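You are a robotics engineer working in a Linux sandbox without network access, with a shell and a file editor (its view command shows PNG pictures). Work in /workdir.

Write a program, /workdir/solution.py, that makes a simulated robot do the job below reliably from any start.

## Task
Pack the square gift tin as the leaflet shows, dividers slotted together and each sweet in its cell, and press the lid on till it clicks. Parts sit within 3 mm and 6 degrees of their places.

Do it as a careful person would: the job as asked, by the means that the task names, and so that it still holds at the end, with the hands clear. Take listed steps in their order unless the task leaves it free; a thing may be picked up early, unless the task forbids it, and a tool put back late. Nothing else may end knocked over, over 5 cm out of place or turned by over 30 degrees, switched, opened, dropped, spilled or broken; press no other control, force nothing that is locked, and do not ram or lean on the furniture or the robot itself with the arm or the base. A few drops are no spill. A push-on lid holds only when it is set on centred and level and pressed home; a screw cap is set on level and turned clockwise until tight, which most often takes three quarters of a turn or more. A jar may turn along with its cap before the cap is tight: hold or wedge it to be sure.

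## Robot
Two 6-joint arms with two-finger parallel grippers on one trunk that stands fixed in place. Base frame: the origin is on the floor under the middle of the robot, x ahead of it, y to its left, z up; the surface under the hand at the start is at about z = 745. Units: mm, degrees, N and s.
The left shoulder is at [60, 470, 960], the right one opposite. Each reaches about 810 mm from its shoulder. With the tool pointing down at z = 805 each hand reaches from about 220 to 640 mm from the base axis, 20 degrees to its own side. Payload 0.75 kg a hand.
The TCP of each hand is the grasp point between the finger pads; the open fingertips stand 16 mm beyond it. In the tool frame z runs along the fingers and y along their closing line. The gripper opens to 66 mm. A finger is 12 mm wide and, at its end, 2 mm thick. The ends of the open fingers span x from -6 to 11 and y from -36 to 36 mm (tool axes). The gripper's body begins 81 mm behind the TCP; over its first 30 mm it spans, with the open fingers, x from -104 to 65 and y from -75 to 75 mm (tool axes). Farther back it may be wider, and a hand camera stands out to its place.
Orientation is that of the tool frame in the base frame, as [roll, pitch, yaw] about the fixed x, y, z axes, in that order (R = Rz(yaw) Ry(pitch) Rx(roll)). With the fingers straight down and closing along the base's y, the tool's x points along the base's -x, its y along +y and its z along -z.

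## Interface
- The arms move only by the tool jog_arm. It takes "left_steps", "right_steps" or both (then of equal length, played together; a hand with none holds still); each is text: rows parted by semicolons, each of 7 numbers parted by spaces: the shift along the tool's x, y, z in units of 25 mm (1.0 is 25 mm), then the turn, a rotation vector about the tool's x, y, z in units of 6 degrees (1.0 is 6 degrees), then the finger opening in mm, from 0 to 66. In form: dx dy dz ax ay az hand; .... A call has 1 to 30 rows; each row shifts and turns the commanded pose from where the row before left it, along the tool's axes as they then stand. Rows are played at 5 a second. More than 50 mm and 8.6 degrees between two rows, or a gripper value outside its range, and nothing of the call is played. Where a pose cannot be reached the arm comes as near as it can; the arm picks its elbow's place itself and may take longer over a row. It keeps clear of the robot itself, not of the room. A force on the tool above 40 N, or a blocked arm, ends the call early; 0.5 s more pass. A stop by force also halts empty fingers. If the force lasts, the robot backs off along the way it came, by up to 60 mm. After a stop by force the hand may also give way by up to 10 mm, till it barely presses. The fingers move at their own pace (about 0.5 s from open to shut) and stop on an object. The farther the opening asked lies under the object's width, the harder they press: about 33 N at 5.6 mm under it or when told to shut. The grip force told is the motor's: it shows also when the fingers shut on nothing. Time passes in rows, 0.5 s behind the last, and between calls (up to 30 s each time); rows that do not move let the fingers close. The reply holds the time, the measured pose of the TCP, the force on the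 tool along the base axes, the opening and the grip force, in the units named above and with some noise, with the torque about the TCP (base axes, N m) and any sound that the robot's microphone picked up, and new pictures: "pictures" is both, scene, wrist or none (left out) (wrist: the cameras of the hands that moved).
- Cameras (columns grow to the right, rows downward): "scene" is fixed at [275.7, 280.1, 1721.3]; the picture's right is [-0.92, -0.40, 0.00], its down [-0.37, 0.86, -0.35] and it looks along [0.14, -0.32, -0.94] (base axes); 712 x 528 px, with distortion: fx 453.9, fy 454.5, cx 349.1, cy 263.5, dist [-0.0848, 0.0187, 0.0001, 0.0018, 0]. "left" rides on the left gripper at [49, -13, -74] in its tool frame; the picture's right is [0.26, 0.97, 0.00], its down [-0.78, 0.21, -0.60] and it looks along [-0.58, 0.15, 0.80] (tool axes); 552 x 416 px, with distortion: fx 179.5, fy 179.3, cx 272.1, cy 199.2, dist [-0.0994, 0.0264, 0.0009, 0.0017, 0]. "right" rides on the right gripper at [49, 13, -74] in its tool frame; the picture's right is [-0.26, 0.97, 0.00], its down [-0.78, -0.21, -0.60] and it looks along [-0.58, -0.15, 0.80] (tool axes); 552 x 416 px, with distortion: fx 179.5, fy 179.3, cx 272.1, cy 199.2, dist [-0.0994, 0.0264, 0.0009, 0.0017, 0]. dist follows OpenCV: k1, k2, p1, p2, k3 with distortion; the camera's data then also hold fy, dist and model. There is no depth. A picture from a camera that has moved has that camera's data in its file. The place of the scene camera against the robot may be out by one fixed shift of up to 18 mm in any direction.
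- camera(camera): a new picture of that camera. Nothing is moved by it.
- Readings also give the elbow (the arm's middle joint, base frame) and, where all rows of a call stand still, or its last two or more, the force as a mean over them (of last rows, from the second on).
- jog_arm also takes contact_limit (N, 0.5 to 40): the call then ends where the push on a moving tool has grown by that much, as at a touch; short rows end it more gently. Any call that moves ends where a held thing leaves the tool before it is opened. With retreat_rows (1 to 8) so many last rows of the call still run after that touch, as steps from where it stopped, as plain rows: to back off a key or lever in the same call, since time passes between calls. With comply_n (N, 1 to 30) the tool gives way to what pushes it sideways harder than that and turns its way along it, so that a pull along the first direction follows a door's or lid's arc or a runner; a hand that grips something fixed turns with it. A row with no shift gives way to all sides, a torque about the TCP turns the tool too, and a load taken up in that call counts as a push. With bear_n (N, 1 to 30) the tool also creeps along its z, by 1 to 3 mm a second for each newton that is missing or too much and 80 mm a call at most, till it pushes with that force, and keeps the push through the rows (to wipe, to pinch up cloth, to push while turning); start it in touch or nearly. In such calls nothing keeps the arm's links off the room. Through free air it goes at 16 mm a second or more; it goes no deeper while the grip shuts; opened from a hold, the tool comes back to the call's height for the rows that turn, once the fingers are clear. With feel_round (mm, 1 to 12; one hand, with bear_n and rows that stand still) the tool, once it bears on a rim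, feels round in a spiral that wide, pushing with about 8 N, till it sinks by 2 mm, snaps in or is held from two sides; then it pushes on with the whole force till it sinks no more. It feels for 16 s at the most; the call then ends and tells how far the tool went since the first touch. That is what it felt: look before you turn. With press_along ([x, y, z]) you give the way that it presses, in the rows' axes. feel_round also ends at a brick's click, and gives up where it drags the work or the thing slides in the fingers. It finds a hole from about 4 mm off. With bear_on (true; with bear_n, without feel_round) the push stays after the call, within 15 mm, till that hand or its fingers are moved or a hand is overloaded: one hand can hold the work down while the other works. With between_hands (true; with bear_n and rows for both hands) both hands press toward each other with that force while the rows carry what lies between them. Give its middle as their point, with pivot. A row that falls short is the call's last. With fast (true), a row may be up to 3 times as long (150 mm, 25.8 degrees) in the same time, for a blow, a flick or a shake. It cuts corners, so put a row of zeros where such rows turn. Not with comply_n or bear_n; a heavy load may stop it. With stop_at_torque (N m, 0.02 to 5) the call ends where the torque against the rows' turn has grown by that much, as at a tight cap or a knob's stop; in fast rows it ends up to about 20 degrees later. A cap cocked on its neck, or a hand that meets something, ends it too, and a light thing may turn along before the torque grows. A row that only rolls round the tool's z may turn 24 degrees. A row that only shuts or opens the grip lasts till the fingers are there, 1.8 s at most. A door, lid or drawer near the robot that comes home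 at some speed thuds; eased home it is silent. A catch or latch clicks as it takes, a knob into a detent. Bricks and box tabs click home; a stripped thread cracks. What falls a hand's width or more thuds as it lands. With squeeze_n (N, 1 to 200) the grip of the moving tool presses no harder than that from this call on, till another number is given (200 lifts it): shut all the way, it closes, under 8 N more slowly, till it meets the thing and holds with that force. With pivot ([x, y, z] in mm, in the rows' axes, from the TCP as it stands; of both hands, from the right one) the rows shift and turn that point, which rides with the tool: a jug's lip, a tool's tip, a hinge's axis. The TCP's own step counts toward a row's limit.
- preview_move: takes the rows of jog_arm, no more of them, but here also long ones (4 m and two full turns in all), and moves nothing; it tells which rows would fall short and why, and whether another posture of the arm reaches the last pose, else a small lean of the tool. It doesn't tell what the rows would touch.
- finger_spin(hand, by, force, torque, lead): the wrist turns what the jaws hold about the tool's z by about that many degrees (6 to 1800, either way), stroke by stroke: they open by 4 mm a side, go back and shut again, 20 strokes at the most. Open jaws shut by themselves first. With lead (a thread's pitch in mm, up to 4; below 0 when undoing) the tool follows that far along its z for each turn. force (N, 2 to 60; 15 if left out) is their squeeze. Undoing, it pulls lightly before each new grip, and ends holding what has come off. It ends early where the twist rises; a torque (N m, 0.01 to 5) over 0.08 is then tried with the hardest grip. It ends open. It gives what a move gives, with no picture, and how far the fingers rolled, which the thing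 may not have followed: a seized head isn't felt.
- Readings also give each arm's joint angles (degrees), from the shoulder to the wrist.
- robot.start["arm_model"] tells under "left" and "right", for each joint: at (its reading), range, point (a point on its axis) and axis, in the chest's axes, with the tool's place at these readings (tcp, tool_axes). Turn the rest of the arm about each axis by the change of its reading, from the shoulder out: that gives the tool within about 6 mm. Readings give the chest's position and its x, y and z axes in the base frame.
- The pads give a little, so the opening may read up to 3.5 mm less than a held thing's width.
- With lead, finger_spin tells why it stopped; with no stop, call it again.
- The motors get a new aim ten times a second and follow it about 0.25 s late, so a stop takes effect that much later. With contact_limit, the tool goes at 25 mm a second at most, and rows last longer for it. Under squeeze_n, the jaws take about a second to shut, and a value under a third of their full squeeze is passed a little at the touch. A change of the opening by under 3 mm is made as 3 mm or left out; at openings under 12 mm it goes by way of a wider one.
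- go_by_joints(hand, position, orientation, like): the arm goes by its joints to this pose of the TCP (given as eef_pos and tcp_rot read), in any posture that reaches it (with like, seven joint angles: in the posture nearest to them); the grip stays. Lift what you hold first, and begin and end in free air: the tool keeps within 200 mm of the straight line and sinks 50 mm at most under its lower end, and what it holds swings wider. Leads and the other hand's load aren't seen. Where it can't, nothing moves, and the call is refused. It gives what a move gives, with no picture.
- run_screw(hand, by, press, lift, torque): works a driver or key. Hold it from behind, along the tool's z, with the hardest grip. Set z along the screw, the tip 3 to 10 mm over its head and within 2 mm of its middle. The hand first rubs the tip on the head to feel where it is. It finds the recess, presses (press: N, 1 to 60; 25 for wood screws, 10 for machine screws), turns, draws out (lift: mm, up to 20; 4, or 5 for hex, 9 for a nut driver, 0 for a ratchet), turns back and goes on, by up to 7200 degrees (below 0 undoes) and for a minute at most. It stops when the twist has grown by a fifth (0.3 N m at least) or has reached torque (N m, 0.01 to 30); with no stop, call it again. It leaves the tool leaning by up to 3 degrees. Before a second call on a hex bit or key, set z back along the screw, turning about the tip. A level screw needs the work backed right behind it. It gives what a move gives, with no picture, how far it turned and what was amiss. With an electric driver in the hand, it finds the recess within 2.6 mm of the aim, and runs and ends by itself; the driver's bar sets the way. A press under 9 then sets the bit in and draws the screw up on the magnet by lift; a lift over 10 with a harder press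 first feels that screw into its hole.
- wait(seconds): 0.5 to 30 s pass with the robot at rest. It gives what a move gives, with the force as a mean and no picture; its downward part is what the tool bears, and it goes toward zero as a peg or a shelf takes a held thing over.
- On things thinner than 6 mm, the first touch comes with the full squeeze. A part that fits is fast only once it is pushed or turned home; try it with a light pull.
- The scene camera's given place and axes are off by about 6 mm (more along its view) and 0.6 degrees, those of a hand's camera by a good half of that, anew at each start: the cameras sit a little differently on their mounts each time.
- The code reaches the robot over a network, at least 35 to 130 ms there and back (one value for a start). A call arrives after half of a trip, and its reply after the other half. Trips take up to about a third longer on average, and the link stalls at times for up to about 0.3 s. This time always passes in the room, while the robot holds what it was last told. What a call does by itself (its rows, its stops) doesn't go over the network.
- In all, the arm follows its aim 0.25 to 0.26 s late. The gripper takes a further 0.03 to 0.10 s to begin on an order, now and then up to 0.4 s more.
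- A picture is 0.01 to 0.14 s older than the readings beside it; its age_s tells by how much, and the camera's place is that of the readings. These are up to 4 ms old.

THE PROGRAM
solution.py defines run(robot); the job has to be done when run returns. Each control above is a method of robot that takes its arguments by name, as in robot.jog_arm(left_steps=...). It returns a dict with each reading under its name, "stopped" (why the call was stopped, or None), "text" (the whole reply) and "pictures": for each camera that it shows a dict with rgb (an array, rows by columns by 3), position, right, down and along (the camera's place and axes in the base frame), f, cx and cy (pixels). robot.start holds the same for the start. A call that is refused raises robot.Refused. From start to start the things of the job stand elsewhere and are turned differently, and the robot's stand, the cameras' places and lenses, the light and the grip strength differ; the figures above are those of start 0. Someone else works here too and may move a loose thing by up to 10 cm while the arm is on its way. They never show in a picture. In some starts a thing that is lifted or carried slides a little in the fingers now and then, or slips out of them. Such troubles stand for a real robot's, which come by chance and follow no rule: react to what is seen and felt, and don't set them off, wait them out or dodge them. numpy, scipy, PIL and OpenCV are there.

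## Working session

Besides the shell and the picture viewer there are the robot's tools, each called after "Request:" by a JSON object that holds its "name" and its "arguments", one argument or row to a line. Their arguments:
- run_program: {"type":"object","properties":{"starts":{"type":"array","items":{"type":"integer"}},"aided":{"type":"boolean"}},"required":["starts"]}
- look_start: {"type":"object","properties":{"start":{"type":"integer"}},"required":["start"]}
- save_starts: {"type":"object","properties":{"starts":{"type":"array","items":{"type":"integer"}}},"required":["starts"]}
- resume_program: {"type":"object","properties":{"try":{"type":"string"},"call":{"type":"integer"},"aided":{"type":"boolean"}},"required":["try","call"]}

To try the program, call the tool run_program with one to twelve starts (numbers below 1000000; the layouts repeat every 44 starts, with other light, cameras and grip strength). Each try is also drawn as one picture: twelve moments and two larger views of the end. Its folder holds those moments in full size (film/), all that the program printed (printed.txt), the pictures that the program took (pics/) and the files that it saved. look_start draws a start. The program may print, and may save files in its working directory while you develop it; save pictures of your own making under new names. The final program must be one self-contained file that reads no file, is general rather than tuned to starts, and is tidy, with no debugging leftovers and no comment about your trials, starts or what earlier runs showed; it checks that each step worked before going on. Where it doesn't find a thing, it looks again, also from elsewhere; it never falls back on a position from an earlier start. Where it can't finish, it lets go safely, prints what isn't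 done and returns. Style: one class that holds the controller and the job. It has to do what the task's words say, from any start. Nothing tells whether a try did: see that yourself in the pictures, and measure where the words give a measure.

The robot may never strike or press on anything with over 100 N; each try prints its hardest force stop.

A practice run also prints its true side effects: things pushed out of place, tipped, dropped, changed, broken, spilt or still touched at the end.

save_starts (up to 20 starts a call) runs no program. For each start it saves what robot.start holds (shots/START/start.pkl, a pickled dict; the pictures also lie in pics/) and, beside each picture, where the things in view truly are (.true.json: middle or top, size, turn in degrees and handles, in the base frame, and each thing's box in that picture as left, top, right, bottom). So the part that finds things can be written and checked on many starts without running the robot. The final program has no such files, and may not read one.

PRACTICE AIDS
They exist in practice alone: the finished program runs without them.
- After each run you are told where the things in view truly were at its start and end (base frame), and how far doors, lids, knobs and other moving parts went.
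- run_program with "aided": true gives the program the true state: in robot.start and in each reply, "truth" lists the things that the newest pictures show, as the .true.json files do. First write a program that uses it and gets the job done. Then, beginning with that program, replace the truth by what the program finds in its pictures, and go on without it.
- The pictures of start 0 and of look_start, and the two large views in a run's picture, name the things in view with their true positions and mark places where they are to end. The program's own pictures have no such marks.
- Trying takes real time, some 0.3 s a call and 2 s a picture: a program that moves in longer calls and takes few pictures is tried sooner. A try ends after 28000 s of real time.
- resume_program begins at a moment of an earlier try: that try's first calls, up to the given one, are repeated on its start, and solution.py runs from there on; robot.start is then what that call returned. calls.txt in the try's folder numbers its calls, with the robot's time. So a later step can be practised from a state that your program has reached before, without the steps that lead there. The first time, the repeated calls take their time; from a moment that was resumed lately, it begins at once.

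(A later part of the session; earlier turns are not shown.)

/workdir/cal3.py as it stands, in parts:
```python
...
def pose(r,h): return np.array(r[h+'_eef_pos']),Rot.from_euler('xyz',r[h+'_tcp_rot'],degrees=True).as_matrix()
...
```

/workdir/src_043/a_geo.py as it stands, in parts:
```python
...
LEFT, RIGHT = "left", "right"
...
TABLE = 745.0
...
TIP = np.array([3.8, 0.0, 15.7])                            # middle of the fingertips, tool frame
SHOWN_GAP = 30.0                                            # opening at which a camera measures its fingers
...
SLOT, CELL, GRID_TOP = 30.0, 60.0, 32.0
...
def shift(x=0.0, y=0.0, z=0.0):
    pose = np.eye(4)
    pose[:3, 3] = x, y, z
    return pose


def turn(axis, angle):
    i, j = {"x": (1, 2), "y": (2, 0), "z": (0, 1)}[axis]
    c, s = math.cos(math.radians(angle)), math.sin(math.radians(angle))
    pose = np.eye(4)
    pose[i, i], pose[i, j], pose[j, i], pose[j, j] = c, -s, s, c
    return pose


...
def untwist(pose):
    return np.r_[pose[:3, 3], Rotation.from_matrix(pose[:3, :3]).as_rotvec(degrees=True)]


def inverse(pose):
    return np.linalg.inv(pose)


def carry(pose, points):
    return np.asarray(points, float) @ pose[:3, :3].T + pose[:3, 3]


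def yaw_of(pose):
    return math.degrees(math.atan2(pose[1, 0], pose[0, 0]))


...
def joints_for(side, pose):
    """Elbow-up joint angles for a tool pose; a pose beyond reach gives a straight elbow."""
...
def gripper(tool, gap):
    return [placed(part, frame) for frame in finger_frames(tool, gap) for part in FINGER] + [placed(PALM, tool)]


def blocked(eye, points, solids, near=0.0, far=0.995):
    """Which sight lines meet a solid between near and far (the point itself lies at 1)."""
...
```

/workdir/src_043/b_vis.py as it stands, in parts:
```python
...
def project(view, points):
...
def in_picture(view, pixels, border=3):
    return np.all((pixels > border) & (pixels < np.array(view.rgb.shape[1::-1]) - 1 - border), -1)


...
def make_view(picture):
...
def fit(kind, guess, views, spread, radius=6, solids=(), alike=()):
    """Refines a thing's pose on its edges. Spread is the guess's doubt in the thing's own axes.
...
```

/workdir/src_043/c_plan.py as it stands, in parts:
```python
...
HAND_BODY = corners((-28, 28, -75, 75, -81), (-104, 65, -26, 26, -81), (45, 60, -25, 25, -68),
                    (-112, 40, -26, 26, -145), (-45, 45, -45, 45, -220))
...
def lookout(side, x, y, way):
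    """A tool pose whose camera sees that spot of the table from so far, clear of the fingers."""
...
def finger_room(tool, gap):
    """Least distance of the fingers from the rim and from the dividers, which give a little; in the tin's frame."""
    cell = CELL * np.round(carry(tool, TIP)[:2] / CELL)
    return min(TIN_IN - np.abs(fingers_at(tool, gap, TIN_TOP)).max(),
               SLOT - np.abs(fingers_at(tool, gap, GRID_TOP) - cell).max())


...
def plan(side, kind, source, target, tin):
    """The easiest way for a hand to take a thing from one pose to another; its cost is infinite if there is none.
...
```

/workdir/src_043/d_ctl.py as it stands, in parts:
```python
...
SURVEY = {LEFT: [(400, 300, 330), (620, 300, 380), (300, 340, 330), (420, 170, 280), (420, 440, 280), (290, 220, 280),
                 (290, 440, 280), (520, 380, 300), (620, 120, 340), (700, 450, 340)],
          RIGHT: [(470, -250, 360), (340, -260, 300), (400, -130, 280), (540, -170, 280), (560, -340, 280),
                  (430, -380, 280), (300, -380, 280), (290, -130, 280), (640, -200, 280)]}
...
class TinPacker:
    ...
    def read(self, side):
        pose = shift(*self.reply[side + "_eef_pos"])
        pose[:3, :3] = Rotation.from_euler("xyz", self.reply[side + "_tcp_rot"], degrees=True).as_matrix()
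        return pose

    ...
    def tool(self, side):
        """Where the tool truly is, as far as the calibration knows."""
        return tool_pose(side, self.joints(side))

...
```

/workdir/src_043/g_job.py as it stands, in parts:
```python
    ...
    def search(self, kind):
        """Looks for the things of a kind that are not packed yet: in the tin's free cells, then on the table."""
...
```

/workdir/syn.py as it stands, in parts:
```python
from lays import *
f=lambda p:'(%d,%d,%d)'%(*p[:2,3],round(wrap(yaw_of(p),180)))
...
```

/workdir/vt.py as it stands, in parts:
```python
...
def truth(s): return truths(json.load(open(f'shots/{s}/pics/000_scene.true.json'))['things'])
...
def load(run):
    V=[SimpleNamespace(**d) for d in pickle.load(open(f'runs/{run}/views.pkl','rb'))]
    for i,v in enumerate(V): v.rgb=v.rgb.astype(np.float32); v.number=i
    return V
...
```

View /workdir/v/b.png

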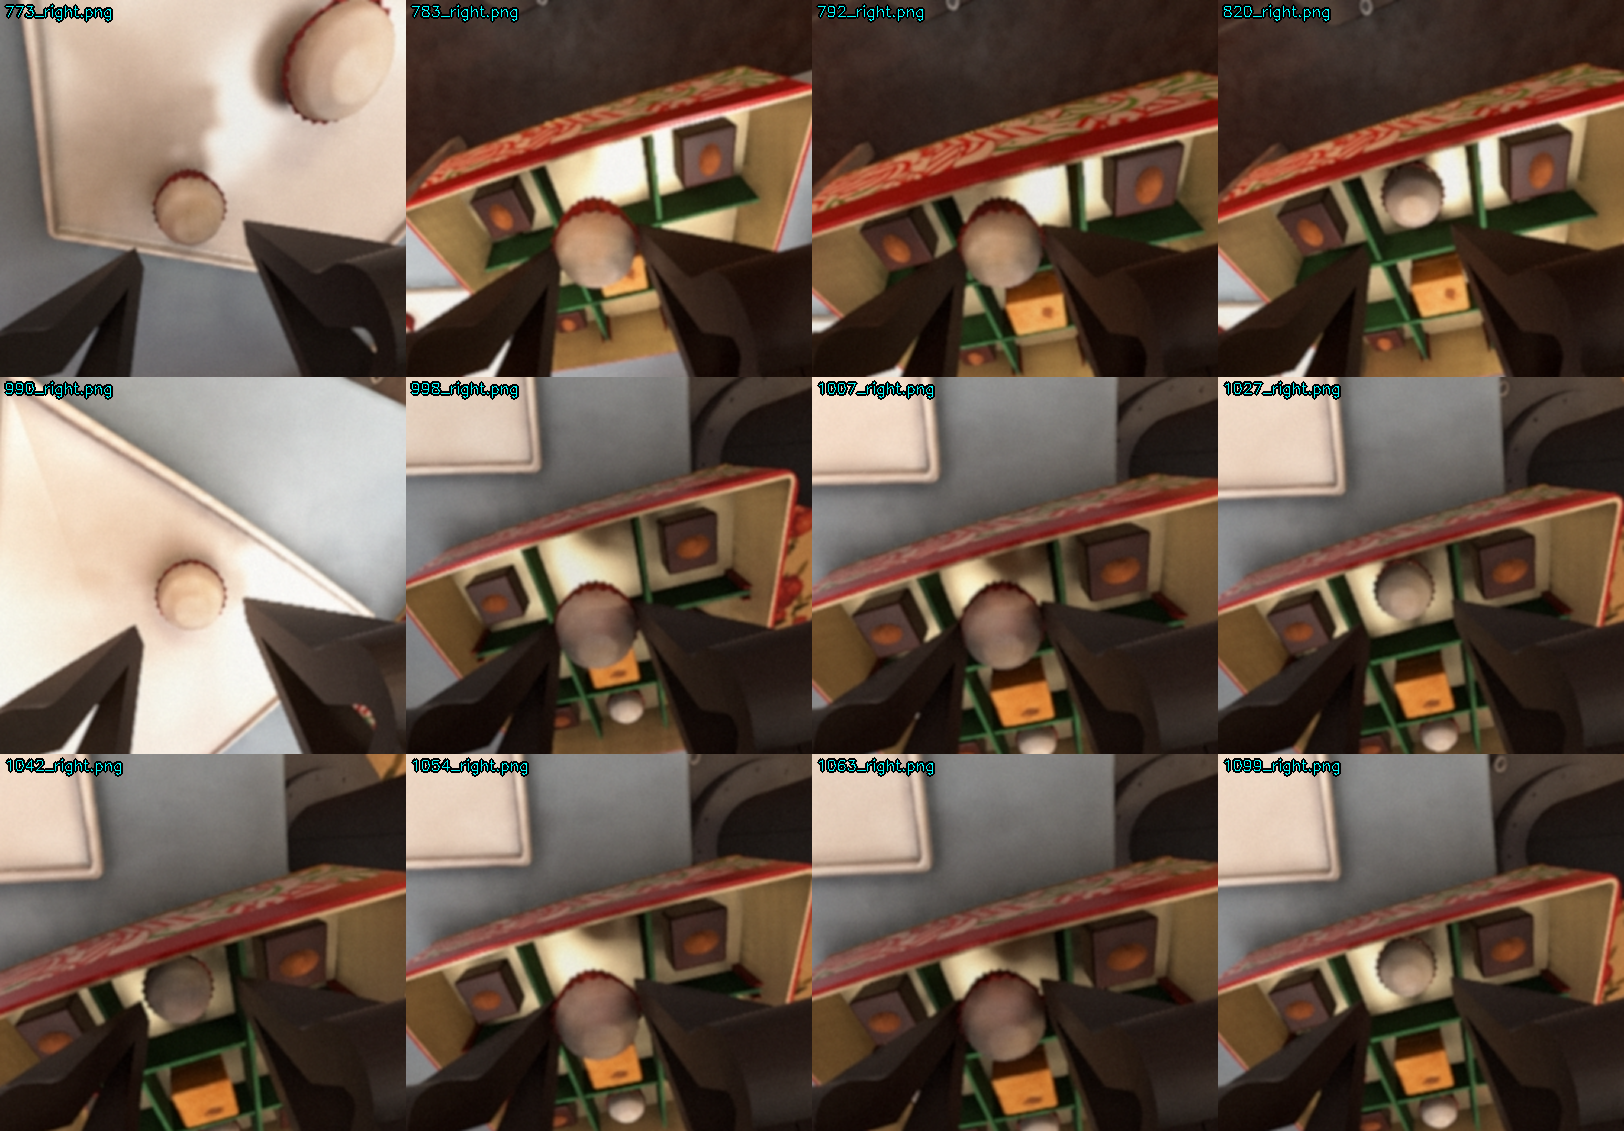

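```bash
cd /workdir && sed -n 1,206p src/a_geo.py; cat > /tmp/a.py <<'E'
from vt import *
exec(''.join(open('src/%s.py'%n).read() for n in ('a_geo','b_vis','c_plan','d_ctl','e_see','f_hand','g_job')))
import glob,os
run='runs/044_start224/pics/'
def view(n,gap):
    p=glob.glob(run+'%03d_*.png'%n)[0]
    v=make_view({**json.load(open(p[:-3]+'json')),'rgb':cv2.imread(p)[:,:,::-1]}); s=1 if 'left' in p else -1
    M=shift(49,-13*s,-74); M[:3,:3]=Rotation.from_matrix(np.array([[.26*s,.97,0],[-.78,.21*s,-.6],[-.58,.15*s,.8]]).T).as_matrix()
    v.tool=v.pose@inverse(M); v.hands=gripper(v.tool,gap); return v
print(sorted(os.listdir(run))[:24])
v=view(int(sys.argv[1]),SHOWN_GAP); v.hands=[]
f=fit('fingers',v.tool,[v],(3.5,3.5,3.5,.4,.4,.4),20); D=inverse(v.tool)@f.pose; print('fingers',untwist(D).round(1),f.share)
for n in (783,792,863,865,924,933,998,1007,1054,1063,1126,1135):
    v=view(n,32)
    f=max((fit('tin',shift(412+dx,46+dy,TABLE)@turn('z',a),[v],(10,10,8,3,3,4),24) for a in (-20,-10,0,10) for dx,dy in ((0,0),(-10,-10))),key=lambda f:f.count*f.share)
    f=fit('tin',f.pose,[v],(5,5,5,2,2,2),6)
    t=inverse(f.pose)@v.tool@D
    tip=carry(t,TIP); cell=CELL*np.round(tip[:2]/CELL)
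    hold=carry(t,(0,0,0))
    print(n,f.pose[:3,3].round(),round(yaw_of(f.pose)),f.count,round(f.share,2),'tip',tip.round(1),'z axis',t[:3,2].round(2),'x',t[:3,0].round(2),'q',joints_for('right',v.tool).round())
for tin in (shift(412,46,TABLE)@turn('z',-5),):
  for cell in ((0,-60),(-60,0)):
    w=plan('right','snowball',tin@shift(*cell,4),tin@shift(*cell,4),tin)
    print(cell,w.cost)
    if w.cost<1e9: print(-np.degrees(np.arcsin(w.grip[2, 0])), finger_room(shift(*cell,4)@w.put@w.grip,36),carry(shift(*cell,4)@w.put@w.grip,HAND_BODY)[:,2].min())
    w=plan('left','snowball',tin@shift(*cell,4),tin@shift(*cell,4),tin); print(' left',w.cost)
E
PYTHONPATH=.:$PYTHONPATH python /tmp/a.py 16
```

```text
"""Packs the square gift tin as its leaflet shows and presses the lid on.

The hand cameras first sight the tin from many sides, which calibrates both arms, and the tin is slid
to where both reach all its cells. Things are then found by their colours and measured by fitting their
edges in the pictures: before each grip, in the fingers, and once more in their place.

Poses are 4 x 4 matrices in the base frame (mm), angles are degrees. A thing's own frame has
its origin in the middle of its underside; the tin's x axis runs from guide to guide.
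"""
import itertools
import math
from types import SimpleNamespace

import cv2
import numpy as np
from scipy import ndimage
from scipy.optimize import least_squares
from scipy.sparse.csgraph import dijkstra
from scipy.spatial import ConvexHull, KDTree, distance
from scipy.spatial.transform import Rotation

LEFT, RIGHT = "left", "right"
OTHER, SIGN = {LEFT: RIGHT, RIGHT: LEFT}, {LEFT: 1, RIGHT: -1}
TABLE = 745.0
CLEAR = TABLE + 100.0                                       # fingertips this high pass over everything

# The arm: shoulder to elbow, elbow to wrist, wrist to TCP.
UPPER, FORE, WRIST = 305.85, 300.0, 199.73
SHOULDER = np.array([60.0, 470.0, 960.0])
REACH, NEAREST = 596.0, 245.0                               # shoulder to wrist at most; least x of the TCP
TIP = np.array([3.8, 0.0, 15.7])                            # middle of the fingertips, tool frame
SHOWN_GAP = 30.0                                            # opening at which a camera measures its fingers

# The things.
TIN_IN, TIN_OUT, TIN_FLOOR, TIN_TOP = 90.0, 92.5, 4.0, 54.0
SLOT, CELL, GRID_TOP = 30.0, 60.0, 32.0
SIZE = {"tin": (185.0, 185.0, TIN_TOP), "lid": (192.6, 192.6, 17.0), "card": (179.0, 2.4, 28.0),
        "blondie": (32.0, 32.0, 18.0), "fudge": (29.0, 29.0, 21.0), "snowball": (33.0, 33.0, 32.0)}
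SWEETS = ("blondie", "fudge", "snowball")
PERIOD = {"tin": 90, "lid": 90, "card": 180, "blondie": 90, "fudge": 90, "snowball": 15}
FOOT = {"tin": 0.0, "lid": 0.0, "card": 8.0, "blondie": 4.0, "fudge": 4.0, "snowball": 4.0}   # on rack or tray
BALL_RADIUS, FRILL_TOP = 15.5, 16.4
PECAN = (9.0, 6.0, 22.0)                                    # half length, half width, height
CASE_RINGS = (15.3, 15.9), (16.6, 15.9), (12.2, 0.0)        # radius and height: lip inside, outside, foot
LID_PRINT, LID_BEAD, KNOB_TOP, LID_HOME = 83.4, 2.5, 44.0, 40.5


# ---------------------------------------------------------------------------------- geometry

def shift(x=0.0, y=0.0, z=0.0):
    pose = np.eye(4)
    pose[:3, 3] = x, y, z
    return pose


def turn(axis, angle):
    i, j = {"x": (1, 2), "y": (2, 0), "z": (0, 1)}[axis]
    c, s = math.cos(math.radians(angle)), math.sin(math.radians(angle))
    pose = np.eye(4)
    pose[i, i], pose[i, j], pose[j, i], pose[j, j] = c, -s, s, c
    return pose


def twist(vector):
    """The pose made of a shift and a rotation vector."""
    pose = shift(*vector[:3])
    pose[:3, :3] = Rotation.from_rotvec(vector[3:], degrees=True).as_matrix()
    return pose


def untwist(pose):
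    return np.r_[pose[:3, 3], Rotation.from_matrix(pose[:3, :3]).as_rotvec(degrees=True)]


def inverse(pose):
    return np.linalg.inv(pose)


def carry(pose, points):
    return np.asarray(points, float) @ pose[:3, :3].T + pose[:3, 3]


def yaw_of(pose):
    return math.degrees(math.atan2(pose[1, 0], pose[0, 0]))


def tilt_of(pose):
    return math.degrees(math.acos(np.clip(pose[2, 2], -1, 1)))


def level(pose, z=None):
    """The same place and heading without any tilt."""
    return shift(pose[0, 3], pose[1, 3], pose[2, 3] if z is None else z) @ turn("z", yaw_of(pose))


def apart(a, b):
    """Distance between two poses as seen from above."""
    return math.hypot(*(a[:2, 3] - b[:2, 3]))


def wrap(angle, period=360.0):
    return (angle + period / 2) % period - period / 2


def turned_like(pose, model, period):
    """Of the poses that a symmetric thing cannot tell apart, the one nearest to the model."""
    return pose @ turn("z", period * round(yaw_of(inverse(pose) @ model) / period))


def blend(a, b, part):
    step = untwist(inverse(a) @ b)
    return a @ twist(step * part)


def pointing_down(yaw, lean):
    """The tool with its fingertips at the origin; its camera faces yaw, its fingers lean that way."""
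    return turn("z", yaw) @ turn("y", 180 - lean) @ shift(*-TIP)


def shoulder(side):
    return SHOULDER * (1, SIGN[side], 1)


def bearing(side, point):
    """The direction from the shoulder to a point, as seen from above."""
    x, y = point[:2] - shoulder(side)[:2]
    return math.degrees(math.atan2(y, x))


def tool_pose(side, q):
    return (shift(*shoulder(side)) @ turn("z", q[0]) @ turn("y", q[1]) @ shift(z=UPPER) @ turn("y", q[2])
            @ shift(z=FORE) @ turn("z", q[3]) @ turn("y", q[4]) @ turn("z", q[5]) @ shift(z=WRIST))


def joints_for(side, pose):
    """Elbow-up joint angles for a tool pose; a pose beyond reach gives a straight elbow."""
    x, y, z = pose[:3, 3] - WRIST * pose[:3, 2] - shoulder(side)
    bend = math.acos(np.clip((x * x + y * y + z * z - UPPER ** 2 - FORE ** 2) / (2 * UPPER * FORE), -1, 1))
    lift = math.atan2(math.hypot(x, y), z) - math.atan2(FORE * math.sin(bend), UPPER + FORE * math.cos(bend))
    waist, lift, bend = np.degrees([math.atan2(y, x), lift, bend])
    rest = (turn("z", waist) @ turn("y", lift + bend)).T @ pose
    wrist = [math.atan2(rest[1, 2], rest[0, 2]), math.acos(np.clip(rest[2, 2], -1, 1)),
             math.atan2(rest[2, 1], -rest[2, 0])]
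    return np.r_[waist, lift, bend, np.degrees(wrist)]


def sag(q):
    """How far the arm's weight draws each joint past its aim."""
    upper, fore, hand = np.sin(np.radians(np.cumsum(q[[1, 2, 4]])))
    return np.array([0, 0.79 * upper + 0.61 * fore + 0.32 * hand, 0.51 * fore - 0.13 * hand, 0, 0.08 * hand, 0])


def friction(q):
    """How far each joint trails its aim while it moves."""
    return np.array([0.11, 0.11 + 0.64 * abs(sag(q)[1]), 0.33, 0.16, 0.13, 0.12])


def box(low, high):
    """A convex solid as rows (normal, offset); it is where all of them are negative."""
    return np.r_[np.c_[np.eye(3), -np.array(high, float)], np.c_[-np.eye(3), np.array(low, float)]]


def placed(solid, pose):
    return solid @ inverse(pose)


def body(kind, margin=0.0):
    x, y, z = SIZE[kind]
    return box((-x / 2 - margin, -y / 2 - margin, -margin), (x / 2 + margin, y / 2 + margin, z + margin))


def corners(*sections):
    """The corners of rectangles given as (x from, x to, y from, y to, z)."""
    return np.array([(x, y, s[4]) for s in sections for x in s[:2] for y in s[2:4]], float)


def hull(sections):
    return np.unique(ConvexHull(corners(*sections)).equations.round(6), axis=0)


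FINGER = [hull([(-3.5, 11, -1.5, 3, 17.5), (-22, 21, 2, 26, -36), (-28, 21, 3, 28, -50)]),
          hull([(10, 22, 3, 28, -33), (10, 27.5, 3, 28, -39), (10, 29, 3, 29, -48), (10, 26, 3, 30, -57)]),
          hull([(-28, 21, 3, 29, -48), (-28, 21, 3, 29, -82)])]
PALM = box((-104, -75, -200), (30, 75, -78))
TIN_WALLS = [placed(box((TIN_IN, -TIN_OUT, 0), (TIN_OUT, TIN_OUT, TIN_TOP)), turn("z", 90 * k)) for k in range(4)]
RACK = box((-67, -30, -8), (67, 30, 7))


def finger_frames(tool, gap):
    return [tool @ np.diag([1.0, sign, 1, 1]) @ shift(y=gap / 2) for sign in (1, -1)]


def gripper(tool, gap):
    return [placed(part, frame) for frame in finger_frames(tool, gap) for part in FINGER] + [placed(PALM, tool)]


def blocked(eye, points, solids, near=0.0, far=0.995):
    """Which sight lines meet a solid between near and far (the point itself lies at 1)."""
    hit = np.zeros(len(points), bool)
    for solid in solids:
        rate = (points - eye) @ solid[:, :3].T + 1e-9
        cross = -(solid[:, :3] @ eye + solid[:, 3]) / rate
        hit |= (np.where(rate < 0, cross, near).max(1, initial=near)
                < np.where(rate > 0, cross, far).min(1, initial=far))
    return hit

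['000_left.json', '000_left.png', '000_right.json', '000_right.png', '000_scene.json', '000_scene.png', '001_left.json', '001_left.png', '002_right.json', '002_right.png', '008_scene.json', '008_scene.png', '011_left.json', '011_left.png', '016_right.json', '016_right.png', '021_right.json', '021_right.png', '025_right.json', '025_right.png', '028_right.json', '028_right.png', '034_left.json', '034_left.png']
fingers [-0.4  0.7  2.  -0.  -0.1 -0.1] 1.0
783 [417.  47. 742.] 0 128.0 1.0 tip [-64.2  -2.2  81.9] z axis [ 0.2  -0.01 -0.98] x [-0.98 -0.   -0.2 ] q [ 64.  67.  30. -11.  79.  66.]
792 [417.  47. 742.] 0 97.0 0.94 tip [-62.4  -4.7  49. ] z axis [ 0.18 -0.02 -0.98] x [-0.98 -0.   -0.18] q [ 64.  70.  31. -10.  76.  66.]
863 [410.  46. 741.] 1 117.0 0.95 tip [ -3.8 -61.9  84.7] z axis [-0.01  0.13 -0.99] x [ 0.01 -0.99 -0.13] q [ 51.  60.  43.   5.  72. -42.]
865 [411.  46. 741.] 1 86.0 0.8 tip [ -2.3 -61.4  56.8] z axis [ 0.    0.12 -0.99] x [ 0.   -0.99 -0.12] q [ 51.  63.  44.   5.  69. -41.]
924 [414.  45. 742.] 0 117.0 1.0 tip [-67.6  -2.5  85.4] z axis [ 0.06  0.04 -1.  ] x [-1.   -0.   -0.06] q [61. 66. 31. -2. 79. 61.]
933 [414.  46. 742.] 1 93.0 1.0 tip [-64.8  -6.   46. ] z axis [ 0.04  0.02 -1.  ] x [-1.    0.01 -0.04] q [61. 70. 32. -2. 77. 61.]
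998 [406.  39. 741.] 2 114.0 0.97 tip [ -3.1 -61.8  82.1] z axis [-0.01  0.06 -1.  ] x [ 0.   -1.   -0.06] q [ 52.  61.  42.   3.  75. -42.]
1007 [407.  39. 741.] 3 82.0 0.77 tip [ -3.6 -63.6  51.9] z axis [-0.01  0.04 -1.  ] x [ 0.   -1.   -0.04] q [ 51.  64.  41.   2.  74. -42.]
1054 [404.  37. 741.] 2 103.0 0.94 tip [ -3.6 -64.9  65.7] z axis [-0.03  0.04 -1.  ] x [ 0.02 -1.   -0.04] q [ 52.  62.  42.   2.  75. -42.]
1063 [405.  38. 741.] 2 82.0 0.78 tip [ -3.3 -65.8  45. ] z axis [-0.01  0.04 -1.  ] x [ 0.   -1.   -0.04] q [ 52.  64.  44.   2.  72. -41.]
1126 [401.  36. 741.] 0 110.0 0.99 tip [ -1.5 -63.8  74. ] z axis [-0.02  0.05 -1.  ] x [ 0.02 -1.   -0.05] q [ 52.  61.  44.   2.  74. -41.]
1135 [402.  37. 741.] 1 88.0 0.82 tip [ -3.9 -66.1  47.8] z axis [-0.01  0.04 -1.  ] x [ 0.   -1.   -0.04] q [ 52.  63.  45.   2.  71. -39.]
(0, -60) 3.0638493259595667
7.999999999999994 3.5276794316096414 91.10283680474748
 left 5.536180257618382
(-60, 0) 8.877889514968484
7.999999999999994 2.6463231315535296 90.56053720999036
 left 1.1710899898834928
```

```bash
cd /workdir && cat > /tmp/c.py <<'E'
import glob,re,numpy as np
for f in sorted(glob.glob('runs/0[34]*/log.txt')):
    L=open(f).read().split('\n')
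    for i,l in enumerate(L):
        if l.startswith('TROUBLE') and 'ended early' in l:
            o='r' if 'the left arm' in l else 'l'
            mv=lambda ls:[x for x in ls if re.search(r'#\d+ move '+o,x)]
            b,a=mv(L[:i])[-1:],mv(L[i:])
            print(f,l[:110])
            for x in b+['--']+a[:2]+a[30:31]+a[80:81]: print('    ',re.sub(r' F .*','',x.strip()))
E
python /tmp/c.py | head -120
```

```text
runs/039_start120/log.txt TROUBLE the left arm's move ended early (left hand out of reach, approached as far as the arm can)
     #184 move r [278.2 140.5 766.7] miss [ 0.8  0.2 -0.5] trim [-0.03 -0.12  0.58  0.05 -0.43 -0.15]
     --
     #203 move r [278.  141.8 828.8] miss [ 0.4 -1.2 -0.4] trim [-0.02 -0.11  0.57  0.06 -0.45 -0.16]
     #204 move r [278.2 139.8 830.4] miss [-1.2 -0.7 -1.3] trim [-0.02 -0.12  0.55  0.04 -0.45 -0.16]
runs/039_start120/log.txt TROUBLE the right arm's move ended early (right hand out of reach, approached as far as the arm can)
     #174 move l [ 360.  430. 1000.] miss [ 2.9  0.7 -0.1] trim [-0.1  -0.01 -0.01  0.07  0.09 -0.21]
     --
     #202 move l [ 360.  430. 1000.] miss [ 0.  -0.4  0. ] trim [-0.09  0.   -0.02  0.07  0.1  -0.2 ]
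runs/039_start120/log.txt TROUBLE the right arm's move ended early (right hand out of reach, approached as far as the arm can)
     #174 move l [ 360.  430. 1000.] miss [ 2.9  0.7 -0.1] trim [-0.1  -0.01 -0.01  0.07  0.09 -0.21]
     --
     #202 move l [ 360.  430. 1000.] miss [ 0.  -0.4  0. ] trim [-0.09  0.   -0.02  0.07  0.1  -0.2 ]
runs/039_start120/log.txt TROUBLE the right arm's move ended early (right hand out of reach, approached as far as the arm can)
     #174 move l [ 360.  430. 1000.] miss [ 2.9  0.7 -0.1] trim [-0.1  -0.01 -0.01  0.07  0.09 -0.21]
     --
     #202 move l [ 360.  430. 1000.] miss [ 0.  -0.4  0. ] trim [-0.09  0.   -0.02  0.07  0.1  -0.2 ]
runs/039_start120/log.txt TROUBLE the right arm's move ended early (right hand out of reach, approached as far as the arm can)
     #174 move l [ 360.  430. 1000.] miss [ 2.9  0.7 -0.1] trim [-0.1  -0.01 -0.01  0.07  0.09 -0.21]
     --
     #202 move l [ 360.  430. 1000.] miss [ 0.  -0.4  0. ] trim [-0.09  0.   -0.02  0.07  0.1  -0.2 ]
runs/039_start120/log.txt TROUBLE the right arm's move ended early (right hand out of reach, approached as far as the arm can)
     #174 move l [ 360.  430. 1000.] miss [ 2.9  0.7 -0.1] trim [-0.1  -0.01 -0.01  0.07  0.09 -0.21]
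     --
     #202 move l [ 360.  430. 1000.] miss [ 0.  -0.4  0. ] trim [-0.09  0.   -0.02  0.07  0.1  -0.2 ]
runs/039_start32/log.txt TROUBLE the left arm's move ended early (left hand out of reach, approached as far as the arm can)
     #192 move r [318.1 137.1 766.8] miss [-0.1  0.4 -0.8] trim [-0.16  0.13 -0.13  0.15  0.07 -0.17]
     --
     #211 move r [318.2 137.6 828.1] miss [3.4 0.3 3.5] trim [-0.13  0.09 -0.01  0.17 -0.04 -0.2 ]
     #212 move r [318.2 137.3 829.4] miss [3.2 0.8 3.3] trim [-0.1   0.05  0.11  0.17 -0.11 -0.23]
runs/039_start32/log.txt TROUBLE the right arm's move ended early (right hand out of reach, approached as far as the arm can)
     #183 move l [ 360.  430. 1000.] miss [0.7 1.6 0.3] trim [-0.2  -0.13 -0.17  0.09  0.35 -0.25]
     --
     #210 move l [ 360.  430. 1000.] miss [-0.8  0.8  1. ] trim [-0.22 -0.09 -0.19  0.09  0.35 -0.24]
runs/039_start32/log.txt TROUBLE the right arm's move ended early (right hand out of reach, approached as far as the arm can)
     #183 move l [ 360.  430. 1000.] miss [0.7 1.6 0.3] trim [-0.2  -0.13 -0.17  0.09  0.35 -0.25]
     --
     #210 move l [ 360.  430. 1000.] miss [-0.8  0.8  1. ] trim [-0.22 -0.09 -0.19  0.09  0.35 -0.24]
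runs/039_start32/log.txt TROUBLE the right arm's move ended early (right hand out of reach, approached as far as the arm can)
     #183 move l [ 360.  430. 1000.] miss [0.7 1.6 0.3] trim [-0.2  -0.13 -0.17  0.09  0.35 -0.25]
     --
     #210 move l [ 360.  430. 1000.] miss [-0.8  0.8  1. ] trim [-0.22 -0.09 -0.19  0.09  0.35 -0.24]
runs/039_start32/log.txt TROUBLE the right arm's move ended early (right hand out of reach, approached as far as the arm can)
     #183 move l [ 360.  430. 1000.] miss [0.7 1.6 0.3] trim [-0.2  -0.13 -0.17  0.09  0.35 -0.25]
     --
     #210 move l [ 360.  430. 1000.] miss [-0.8  0.8  1. ] trim [-0.22 -0.09 -0.19  0.09  0.35 -0.24]
runs/039_start32/log.txt TROUBLE the right arm's move ended early (right hand out of reach, approached as far as the arm can)
     #183 move l [ 360.  430. 1000.] miss [0.7 1.6 0.3] trim [-0.2  -0.13 -0.17  0.09  0.35 -0.25]
     --
     #210 move l [ 360.  430. 1000.] miss [-0.8  0.8  1. ] trim [-0.22 -0.09 -0.19  0.09  0.35 -0.24]
runs/039_start76/log.txt TROUBLE the left arm's move ended early (left hand out of reach, approached as far as the arm can)
     #188 move r [318.7 139.  766.9] miss [-0.5 -0.   1. ] trim [-0.15  0.16 -0.1  -0.09 -0.09  0.14]
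     --
     #207 move r [318.6 139.4 830.2] miss [ 0.3 -0.8 -3.7] trim [-0.16  0.15 -0.14 -0.03 -0.05  0.09]
     #208 move r [318.7 138.6 831.5] miss [-0.9 -0.6 -0.7] trim [-0.17  0.15 -0.15 -0.02 -0.06  0.09]
runs/039_start76/log.txt TROUBLE the right arm's move ended early (right hand out of reach, approached as far as the arm can)
     #177 move l [ 360.  430. 1000.] miss [-0.2  0.1 -1.9] trim [-0.08 -0.11  0.16  0.08  0.05 -0.06]
     --
     #206 move l [ 360.  430. 1000.] miss [-1.7 -1.1 -0.7] trim [-0.05 -0.07  0.1   0.09  0.08 -0.07]
runs/039_start76/log.txt TROUBLE the right arm's move ended early (right hand out of reach, approached as far as the arm can)
     #177 move l [ 360.  430. 1000.] miss [-0.2  0.1 -1.9] trim [-0.08 -0.11  0.16  0.08  0.05 -0.06]
     --
     #206 move l [ 360.  430. 1000.] miss [-1.7 -1.1 -0.7] trim [-0.05 -0.07  0.1   0.09  0.08 -0.07]
runs/039_start76/log.txt TROUBLE the right arm's move ended early (right hand out of reach, approached as far as the arm can)
     #177 move l [ 360.  430. 1000.] miss [-0.2  0.1 -1.9] trim [-0.08 -0.11  0.16  0.08  0.05 -0.06]
     --
     #206 move l [ 360.  430. 1000.] miss [-1.7 -1.1 -0.7] trim [-0.05 -0.07  0.1   0.09  0.08 -0.07]
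runs/039_start76/log.txt TROUBLE the right arm's move ended early (right hand out of reach, approached as far as the arm can)
     #177 move l [ 360.  430. 1000.] miss [-0.2  0.1 -1.9] trim [-0.08 -0.11  0.16  0.08  0.05 -0.06]
     --
     #206 move l [ 360.  430. 1000.] miss [-1.7 -1.1 -0.7] trim [-0.05 -0.07  0.1   0.09  0.08 -0.07]
runs/039_start76/log.txt TROUBLE the right arm's move ended early (right hand out of reach, approached as far as the arm can)
     #177 move l [ 360.  430. 1000.] miss [-0.2  0.1 -1.9] trim [-0.08 -0.11  0.16  0.08  0.05 -0.06]
     --
     #206 move l [ 360.  430. 1000.] miss [-1.7 -1.1 -0.7] trim [-0.05 -0.07  0.1   0.09  0.08 -0.07]
runs/040_start0/log.txt TROUBLE the left arm's move ended early (left hand out of reach, approached as far as the arm can)
     #183 move r [ 326.7 -329.2  903. ] miss [-2.2  0.9  1.1] trim [-0.04  0.05  0.3  -0.04 -0.26 -0.12]
     --
     #258 move r [ 360. -430. 1000.] miss [-1.7 -1.1  1.4] trim [-0.04  0.09  0.3  -0.01 -0.31 -0.12]
     #265 move r [ 327.  -330.3  903. ] miss [-0.8 -1.  -1.1] trim [-0.03  0.09  0.27 -0.01 -0.3  -0.14]
runs/040_start0/log.txt TROUBLE the left arm's move ended early (left hand out of reach, approached as far as the arm can)
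     #265 move r [ 327.  -330.3  903. ] miss [-0.8 -1.  -1.1] trim [-0.03  0.09  0.27 -0.01 -0.3  -0.14]
     --
     #301 move r [ 360. -430. 1000.] miss [ 0.2 -1.  -1.8] trim [ 0.    0.07  0.25 -0.02 -0.28 -0.11]
     #308 move r [ 322.6 -326.4  903. ] miss [-2.4 -0.9  0.5] trim [ 0.01  0.12  0.21 -0.04 -0.3  -0.07]
runs/040_start0/log.txt TROUBLE the left arm's move ended early (left hand out of reach, approached as far as the arm can)
     #308 move r [ 322.6 -326.4  903. ] miss [-2.4 -0.9  0.5] trim [ 0.01  0.12  0.21 -0.04 -0.3  -0.07]
     --
     #333 move r [ 360. -430. 1000.] miss [-2.2  0.2 -1. ] trim [ 0.    0.15  0.15 -0.04 -0.3  -0.06]
     #340 move r [ 321.7 -323.   903. ] miss [-4.1  1.1 -0.7] trim [-0.09  0.2   0.09  0.01 -0.29 -0.18]
runs/040_start0/log.txt TROUBLE the left arm's move ended early (stopped in row 5 (left hand): the force on the tool passed its limit 
     #410 move r [ 360. -430. 1000.] miss [-0.4 -0.1 -1. ] trim [-0.06  0.2   0.07  0.02 -0.25 -0.19]
     --
runs/040_start0/log.txt TROUBLE the left arm's move ended early (stopped in row 5 (left hand): the force on the tool passed its limit 
     #410 move r [ 360. -430. 1000.] miss [-0.4 -0.1 -1. ] trim [-0.06  0.2   0.07  0.02 -0.25 -0.19]
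     --
runs/040_start0/log.txt TROUBLE the left arm's move ended early (stopped in row 6 (left hand): the force on the tool passed its limit 
     #410 move r [ 360. -430. 1000.] miss [-0.4 -0.1 -1. ] trim [-0.06  0.2   0.07  0.02 -0.25 -0.19]
     --
runs/040_start0/log.txt TROUBLE the left arm's move ended early (stopped in row 6 (left hand): the force on the tool passed its limit 
     #410 move r [ 360. -430. 1000.] miss [-0.4 -0.1 -1. ] trim [-0.06  0.2   0.07  0.02 -0.25 -0.19]
     --
runs/040_start0/log.txt TROUBLE the left arm's move ended early (stopped in row 6 (left hand): the force on the tool passed its limit 
     #410 move r [ 360. -430. 1000.] miss [-0.4 -0.1 -1. ] trim [-0.06  0.2   0.07  0.02 -0.25 -0.19]
     --
runs/040_start21/log.txt TROUBLE the right arm's move ended early (stopped in row 8 (right hand): the held thing left the tool; the com
     #448 move l [ 360.  430. 1000.] miss [ 0.5 -0.7 -0.5] trim [-0.06  0.1   0.22  0.09 -0.17 -0.01]
     --
     #490 move l [365.3 -23.1 866.1] miss [ 1.7 -1.2 -0.3] trim [-0.07  0.02  0.34  0.09 -0.24 -0.02]
     #492 move l [375.3  23.4 863.9] miss [ 2.8  2.  -0.6] trim [-0.11 -0.01  0.38  0.09 -0.28  0.  ]
     #693 move l [ 360.  430. 1000.] miss [-2.6 -1.4 -1.9] trim [-0.38 -0.4   1.19  0.16 -0.79  0.02]
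runs/040_start21/log.txt TROUBLE the right arm's move ended early (stopped in row 10 (right hand): the held thing left the tool; the co
     #566 move l [ 360.  430. 1000.] miss [-1.  -0.  -0.9] trim [-0.23 -0.21  0.67  0.1  -0.47 -0.01]
     --
     #637 move l [365.  -22.5 866.1] miss [ 1.2 -1.8  0.6] trim [-0.22 -0.28  0.79  0.09 -0.53  0.02]
     #639 move l [375.   24.  863.9] miss [2.3 0.8 1.3] trim [-0.26 -0.31  0.86  0.11 -0.58  0.01]
     #846 move l [614.1 391.  795. ] miss [-1.9 -0.8 -2.1] trim [-0.12  0.03  0.31 -0.18 -0.18  0.35]
runs/042_start177/log.txt TROUBLE the left arm's move ended early (stopped in row 6 (left hand): the held thing left the tool; the comma
     #400 move r [ 360. -430. 1000.] miss [2.1 0.2 1.8] trim [ 0.04 -0.    0.13  0.01 -0.12  0.11]
     --
```

```bash
cd /workdir && cat > /tmp/c.py <<'E'
import glob,re,numpy as np
np.set_printoptions(precision=2,suppress=True)
def trims(ls,o):
    return np.array([[float(t) for t in re.search(r'trim \[(.*?)\]',x).group(1).split()] for x in ls if re.search(r'#\d+ move '+o,x)]).reshape(-1,6)
quiet=[]
for f in sorted(glob.glob('runs/02[5-9]*/log.txt')+glob.glob('runs/03[0-5]*/log.txt')+glob.glob('runs/04[12]*/log.txt')):
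    if '/027' in f: continue
    L=open(f).read().split('\n'); hit=[i for i,l in enumerate(L) if l.startswith('TROUBLE') and 'ended early' in l]
    if len(trims(L,'r'))<100: continue
    if not hit:
        quiet.append((max(abs(trims(L,o)).max() for o in 'lr'),f,[abs(trims(L,o)).max(0) for o in 'lr'])); continue
    i=hit[0]; l=L[i]; o='r' if 'the left arm' in l else 'l'
    b,a=trims(L[:i],o),trims(L[i:],o)
    if len(a): print(f[5:-8],len(hit),o,'before',b[-40:].mean(0),'after',a[-40:].mean(0),len(a))
quiet.sort(key=lambda q:-q[0])
print(len(quiet),np.percentile([q[0] for q in quiet],[10,50,90]))
for q in quiet[:8]: print(q)
E
python /tmp/c.py
```

```text
042_start177 1 r before [ 0.02  0.07  0.04  0.04 -0.12  0.04] after [ 0.26 -0.12  0.93 -0.07 -0.67  0.22] 154
101 [0.63 1.01 1.62]
(np.float64(2.0), 'runs/025_start71/log.txt', [array([0.23, 0.44, 0.42, 0.23, 0.33, 0.29]), array([0.24, 0.99, 2.  , 0.43, 1.05, 0.49])])
(np.float64(2.0), 'runs/026_start75/log.txt', [array([0.13, 0.37, 0.79, 0.11, 0.61, 0.33]), array([0.21, 2.  , 2.  , 0.26, 2.  , 0.51])])
(np.float64(2.0), 'runs/029_start116/log.txt', [array([0.46, 1.05, 1.86, 0.62, 0.93, 1.  ]), array([0.24, 1.14, 2.  , 0.28, 1.56, 0.48])])
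(np.float64(2.0), 'runs/030_start139/log.txt', [array([0.42, 1.23, 2.  , 0.48, 1.23, 0.63]), array([0.39, 0.46, 0.98, 0.34, 0.84, 0.68])])
(np.float64(2.0), 'runs/035_start156/log.txt', [array([0.16, 0.17, 0.34, 0.18, 0.36, 0.28]), array([0.32, 1.26, 2.  , 0.36, 1.52, 0.81])])
(np.float64(1.88), 'runs/042_start210/log.txt', [array([0.2 , 0.49, 1.5 , 0.18, 0.99, 0.4 ]), array([0.23, 0.91, 1.88, 0.28, 0.96, 0.37])])
(np.float64(1.78), 'runs/028_start101/log.txt', [array([0.25, 0.42, 0.96, 0.32, 0.77, 0.7 ]), array([0.16, 1.01, 1.78, 0.22, 1.1 , 0.34])])
(np.float64(1.71), 'runs/030_start134/log.txt', [array([0.13, 0.25, 0.86, 0.41, 0.55, 0.62]), array([0.15, 0.62, 1.71, 0.19, 0.91, 0.3 ])])
```

```bash
cd /workdir && cat > /tmp/c.py <<'E'
import glob,re,numpy as np
np.set_printoptions(precision=1,suppress=True,linewidth=200)
for f in sorted(glob.glob('runs/02[5-9]*/log.txt')+glob.glob('runs/03[0-5]*/log.txt')+glob.glob('runs/04[12]*/log.txt')):
    if '/027' in f: continue
    L=open(f).read().split('\n')
    slips=[(int(re.search(r'#(\d+)',l).group(1)),'l' if 'left hand' in l else 'r') for l in L if l.startswith('   #') and ('left the tool' in l or 'out of reach' in l or 'force on' in l)]
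    for o in 'lr':
        T=np.array([[int(re.search(r'#(\d+)',x).group(1))]+[float(t) for t in re.search(r'trim \[(.*?)\]',x).group(1).split()] for x in L if re.search(r'#\d+ move '+o,x)]).reshape(-1,7)
        if len(T)<100: continue
        bins=[np.median(T[(T[:,0]//100)==k,3]) if ((T[:,0]//100)==k).any() else np.nan for k in range(int(T[-1,0])//100+1)]
        if np.nanmax(bins)>0.9 or slips: print(f[5:-8],o,np.array(bins),slips)
E
python /tmp/c.py
```

```text
025_start48 l [ 0.1 -0.1 -0.2 -0.1 -0.3 -0.4 -0.3 -0.1 -0.2] [(339, 'r'), (759, 'l')]
025_start48 r [-0.1 -0.1 -0.  -0.1  0.2  0.3  0.1  0.3  0.3] [(339, 'r'), (759, 'l')]
025_start61 l [0.  0.1 0.  0.2 0.3 0.3 0.2 0. ] [(314, 'r')]
025_start61 r [-0.   0.   0.  -0.   0.2  0.4  0.6  1. ] [(314, 'r')]
025_start72 l [0.1 0.4 0.2 0.3 0.6 0.7 0.7 0.8] [(415, 'r')]
025_start72 r [-0.1  0.   0.1  0.   0.1  0.2  0.6  0.6] [(415, 'r')]
026_start66 l [0.1 0.1 0.4 nan nan nan 0.9] [(409, 'r')]
026_start66 r [ 0.1  0.2  0.2  0.6  0.1 -0.1 -0.2] [(409, 'r')]
026_start75 r [0.2 0.3 0.5 0.9 1.  1.  1.5 1.6 1.9] []
028_start100 l [0.1 0.1 0.  0.5 1.  0.8 1.2 0.9 0.8 0.7] []
028_start100 r [-0.   0.  -0.1  0.2  0.2  0.5  0.3  0.9  0.7  0.4] []
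028_start101 l [ 0.1  0.1 -0.1 -0.1 -0.2  0.  -0.2 -0.1 -0.3 -0.2] [(449, 'r')]
028_start101 r [-0.1  0.1  0.2  0.4  0.1 -0.2  0.3  0.7  1.2  1. ] [(449, 'r')]
028_start103 l [0.1 0.2 0.6 0.6 0.7 0.8 0.9] []
028_start94 l [0.1 0.1 0.1 0.2 0.4 0.3 nan 0.2] [(292, 'r')]
028_start94 r [ 0.2  0.1  0.1 -0.1  0.1  0.3  0.4  0.1] [(292, 'r')]
028_start95 l [-0.  -0.3 -0.5 -1.1 -0.9 -0.7 -0.7 -0.6  nan -0.9] [(596, 'r')]
028_start95 r [-0.   0.   0.1 -0.1 -0.  -0.1 -0.1  0.   0.1  0.2] [(596, 'r')]
028_start96 l [-0.2 -0.4 -0.5 -0.3  nan -0.3 -0.2 -0.1] [(434, 'r')]
028_start96 r [ 0.1  0.1  0.2  0.3  0.  -0.   0.1  0.4] [(434, 'r')]
028_start98 l [0.1 0.5 0.6 1.  1.  0.7 1.  0.7 0.6] []
029_start107 l [ 0.2  0.2  0.1 -0.   0.1  0.  -0.1  0.1] [(409, 'r'), (574, 'r')]
029_start107 r [ 0.   0.2  0.4  0.6  0.1 -0.2  0.1  0.2] [(409, 'r'), (574, 'r')]
029_start114 l [0.2 0.2 0.5 nan 0.7 0.9 0.9 0.7] []
029_start115 l [ 0.1 -0.3 -0.5 -0.8 -0.8  nan -0.5 -0.2 -0.5] [(525, 'r')]
029_start115 r [ 0.1  0.2  0.3  0.3  0.1  0.  -0.2 -0.2 -0.3] [(525, 'r')]
030_start135 r [0.  0.1 0.1 0.5 0.5 0.9 0.8 1.3] []
030_start136 l [ 0.1  0.  -0.1  0.   0.1 -0.1 -0.2 -0.7 -0.3] [(346, 'l')]
030_start136 r [ 0.  -0.1  0.3  0.4  0.5  0.5  0.7  0.5  0.4] [(346, 'l')]
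030_start139 l [0.2 0.4 0.8 1.5 1.1 1.4 1.7 1.2] []
030_start142 l [0.1 0.3 0.5 1.  1.3 1.1 0.9 1.  1.1] []
031_start147 l [0.2 0.1 0.1 0.8 0.9 0.8 0. ] []
031_start148 r [ 0.  -0.1  0.1  0.4  0.6  1.1  0.9] []
031_start153 r [0.1 0.2 0.1 0.5 0.9 0.7 0.8 0.7 0.8] []
035_start156 r [0.1 0.1 0.1 0.6 1.1 1.3 1.4 1.7] []
035_start163 l [ 0.2  0.4  0.4  0.4  0.6  0.1  0.1 -0.2] [(487, 'l')]
035_start163 r [ 0.2  0.1  0.1  0.1 -0.  -0.3 -0.5 -0.3] [(487, 'l')]
041_start0 r [0.2 0.2 0.2 0.5 0.6 0.7 0.9 1.1] []
042_start128 l [0.1 0.2 0.5 1.1 0.9 0.9 1.  0.7] []
042_start128 r [0.1 0.2 0.1 0.4 0.7 1.1 0.7 0.1] []
042_start177 l [ 0.1  0.1 -0.   0.2 -0.   0.1  0.1  0.2  0.2] [(420, 'l')]
042_start177 r [ 0.  -0.1 -0.   0.   0.5  0.3  0.9  0.8  1.2] [(420, 'l')]
042_start210 r [0.2 0.3 0.3 0.3 0.5 0.8 1.  1.2] []
```

```bash
cd /workdir && cat lays.py | head -40; cat > /tmp/d.py <<'E'
from vt import *
exec(''.join(open('src/%s.py'%n).read() for n in ('a_geo','b_vis','c_plan','d_ctl','e_see','f_hand','g_job')))
import glob,os
p='runs/044_start233/pics/070_left.png'
cam=make_view({**json.load(open(p[:-3]+'json')),'rgb':cv2.imread(p)[:,:,::-1]}); s=1
M=shift(49,-13*s,-74); M[:3,:3]=Rotation.from_matrix(np.array([[.26*s,.97,0],[-.78,.21*s,-.6],[-.58,.15*s,.8]]).T).as_matrix()
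def q(spot,card):
    t=lookout(LEFT,*spot)
    if t is None: return 0
    cam.pose=t@M; eye=cam.pose[:3,3]
    P=carry(card,[(x,0,22) for x in range(-85,86,5)])
    vis=(in_picture(cam,project(cam,P))&~blocked(eye,P,gripper(t,0))).mean()
    e=carry(inverse(card),eye); return vis*min(1,abs(e[1])/(e[2]-22)/.2)
new=[(350,340,330),(245,340,300)]
cards={}
for d in sorted(glob.glob('shots/*'),key=lambda d:int(d[6:])):
    T=truth(d[6:]).get('card',[])
    if T: cards[int(d[6:])%44]=T
for k,T in sorted(cards.items()):
    a=[sorted([q(s,c) for s in SURVEY[LEFT]])[-2:] for c in T]; b=[sorted([q(s,c) for s in SURVEY[LEFT]+new])[-2:] for c in T]
    c=min(T,key=lambda c:c[0,3])
    print(k,c[:2,3].round(),round(yaw_of(c)),len(T),np.min(a,0).round(2),np.min(b,0).round(2))
E
PYTHONPATH=.:$PYTHONPATH python /tmp/d.py
```

```text
from vt import *
import os
exec(open('src/c_plan.py').read()); exec(open('src/d_ctl.py').read().split('class ')[0])
def layout(s):
    th={}
    for c in('scene','left','right'):
        f=f'shots/{s}/pics/000_{c}.true.json'
        if os.path.exists(f):
            for t in json.load(open(f))['things']:
                if 'size' in t and 'yaw' in t: th[tuple(t['centre'])]=t
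    return truths(th.values())
LAY={s:layout(s) for s in range(44)}; LAY={s:T for s,T in LAY.items() if T}
def tray_of(T):
    sw=[p[:2,3] for k in('fudge','blondie') for p in T[k]]
    m,sz,a=cv2.minAreaRect(np.float32(sw)); return border(shift(*m,TABLE)@turn('z',a),sz[0]+82,sz[1]+82)
def obst(T): return np.concatenate([border(T['lid'][0],194,194)]+[border(c,182,24) for c in T['card']]+[tray_of(T)])Traceback (most recent call last):
  File "/tmp/d.py", line 17, in <module>
    T=truth(d[6:]).get('card',[])
      ~~~~~^^^^^^^
  File "/workdir/vt.py", line 11, in truth
    def truth(s): return truths(json.load(open(f'shots/{s}/pics/000_scene.true.json'))['things'])
                                          ~~~~^^^^^^^^^^^^^^^^^^^^^^^^^^^^^^^^^^^^^^^
FileNotFoundError: [Errno 2] No such file or directory: 'shots/1/pics/000_scene.true.json'
```

```bash
cd /workdir && python - <<'E'
s=open('/tmp/d.py').read()
s=s.replace("from vt import *","from lays import *")
a=s.index("cards={}"); b=s.index("for k,T in sorted(cards")
s=s[:a]+"cards={k:T['card'] for k,T in LAY.items() if 'card' in T}\n"+s[b:]
open('/tmp/d.py','w').write(s)
E
PYTHONPATH=.:$PYTHONPATH python /tmp/d.py
```

```text
0 [297. 256.] -70 4 [0.76 0.8 ] [0.78 0.88]
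2 [346. 359.] -106 4 [0.91 1.  ] [0.91 1.  ]
3 [335. 415.] -119 4 [0.77 0.94] [0.89 0.94]
4 [402. 268.] -80 4 [0.71 0.8 ] [0.8 1. ]
5 [281. 309.] -84 4 [0.42 0.54] [0.75 1.  ]
7 [312. 281.] -101 4 [0.66 0.89] [0.89 1.  ]
8 [306. 340.] -101 4 [0.83 1.  ] [1. 1.]
9 [287. 194.] -87 4 [0.36 0.91] [0.6  0.91]
10 [396. 319.] -93 4 [0.37 1.  ] [0.94 1.  ]
12 [403. 377.] -88 4 [0.66 1.  ] [1. 1.]
13 [287. 413.] -96 4 [0.09 0.39] [0.73 1.  ]
14 [297. 326.] -109 4 [0.94 1.  ] [0.97 1.  ]
16 [280. 244.] -76 4 [0.68 0.69] [0.69 0.97]
17 [302. 368.] -101 4 [0.7 1. ] [1. 1.]
21 [352. 418.] -83 4 [0.91 0.97] [0.97 1.  ]
22 [284. 259.] -96 4 [0.65 0.71] [0.71 1.  ]
23 [312. 241.] -98 4 [0.63 0.83] [0.83 1.  ]
24 [349. 304.] -90 4 [0.8 1. ] [1. 1.]
25 [302. 208.] -85 4 [0.61 0.74] [0.66 0.74]
27 [365. 239.] -88 4 [0.66 0.74] [0.74 1.  ]
28 [339. 315.] -85 4 [1. 1.] [1. 1.]
29 [321. 365.] -80 4 [0.66 0.91] [0.85 0.91]
30 [344. 253.] -82 4 [0.77 0.86] [0.8  0.89]
31 [304. 270.] -108 4 [0.8 0.8] [0.8 1. ]
32 [280. 141.] -94 4 [0.37 0.86] [0.54 0.86]
33 [413. 261.] -78 4 [0.68 0.74] [0.74 0.94]
34 [382. 205.] -95 4 [0.51 0.94] [0.71 0.94]
36 [302. 234.] -66 4 [0.86 0.86] [0.86 0.86]
37 [388. 319.] -91 4 [0.74 1.  ] [1. 1.]
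38 [306. 284.] -105 4 [0.73 0.89] [0.89 1.  ]
40 [412. 194.] -93 4 [0.71 0.89] [0.71 1.  ]
41 [314. 363.] -93 4 [0.6 1. ] [1. 1.]
42 [372. 242.] -99 4 [0.77 0.85] [0.85 1.  ]
43 [302. 228.] -98 4 [0.6  0.96] [0.96 1.  ]
```

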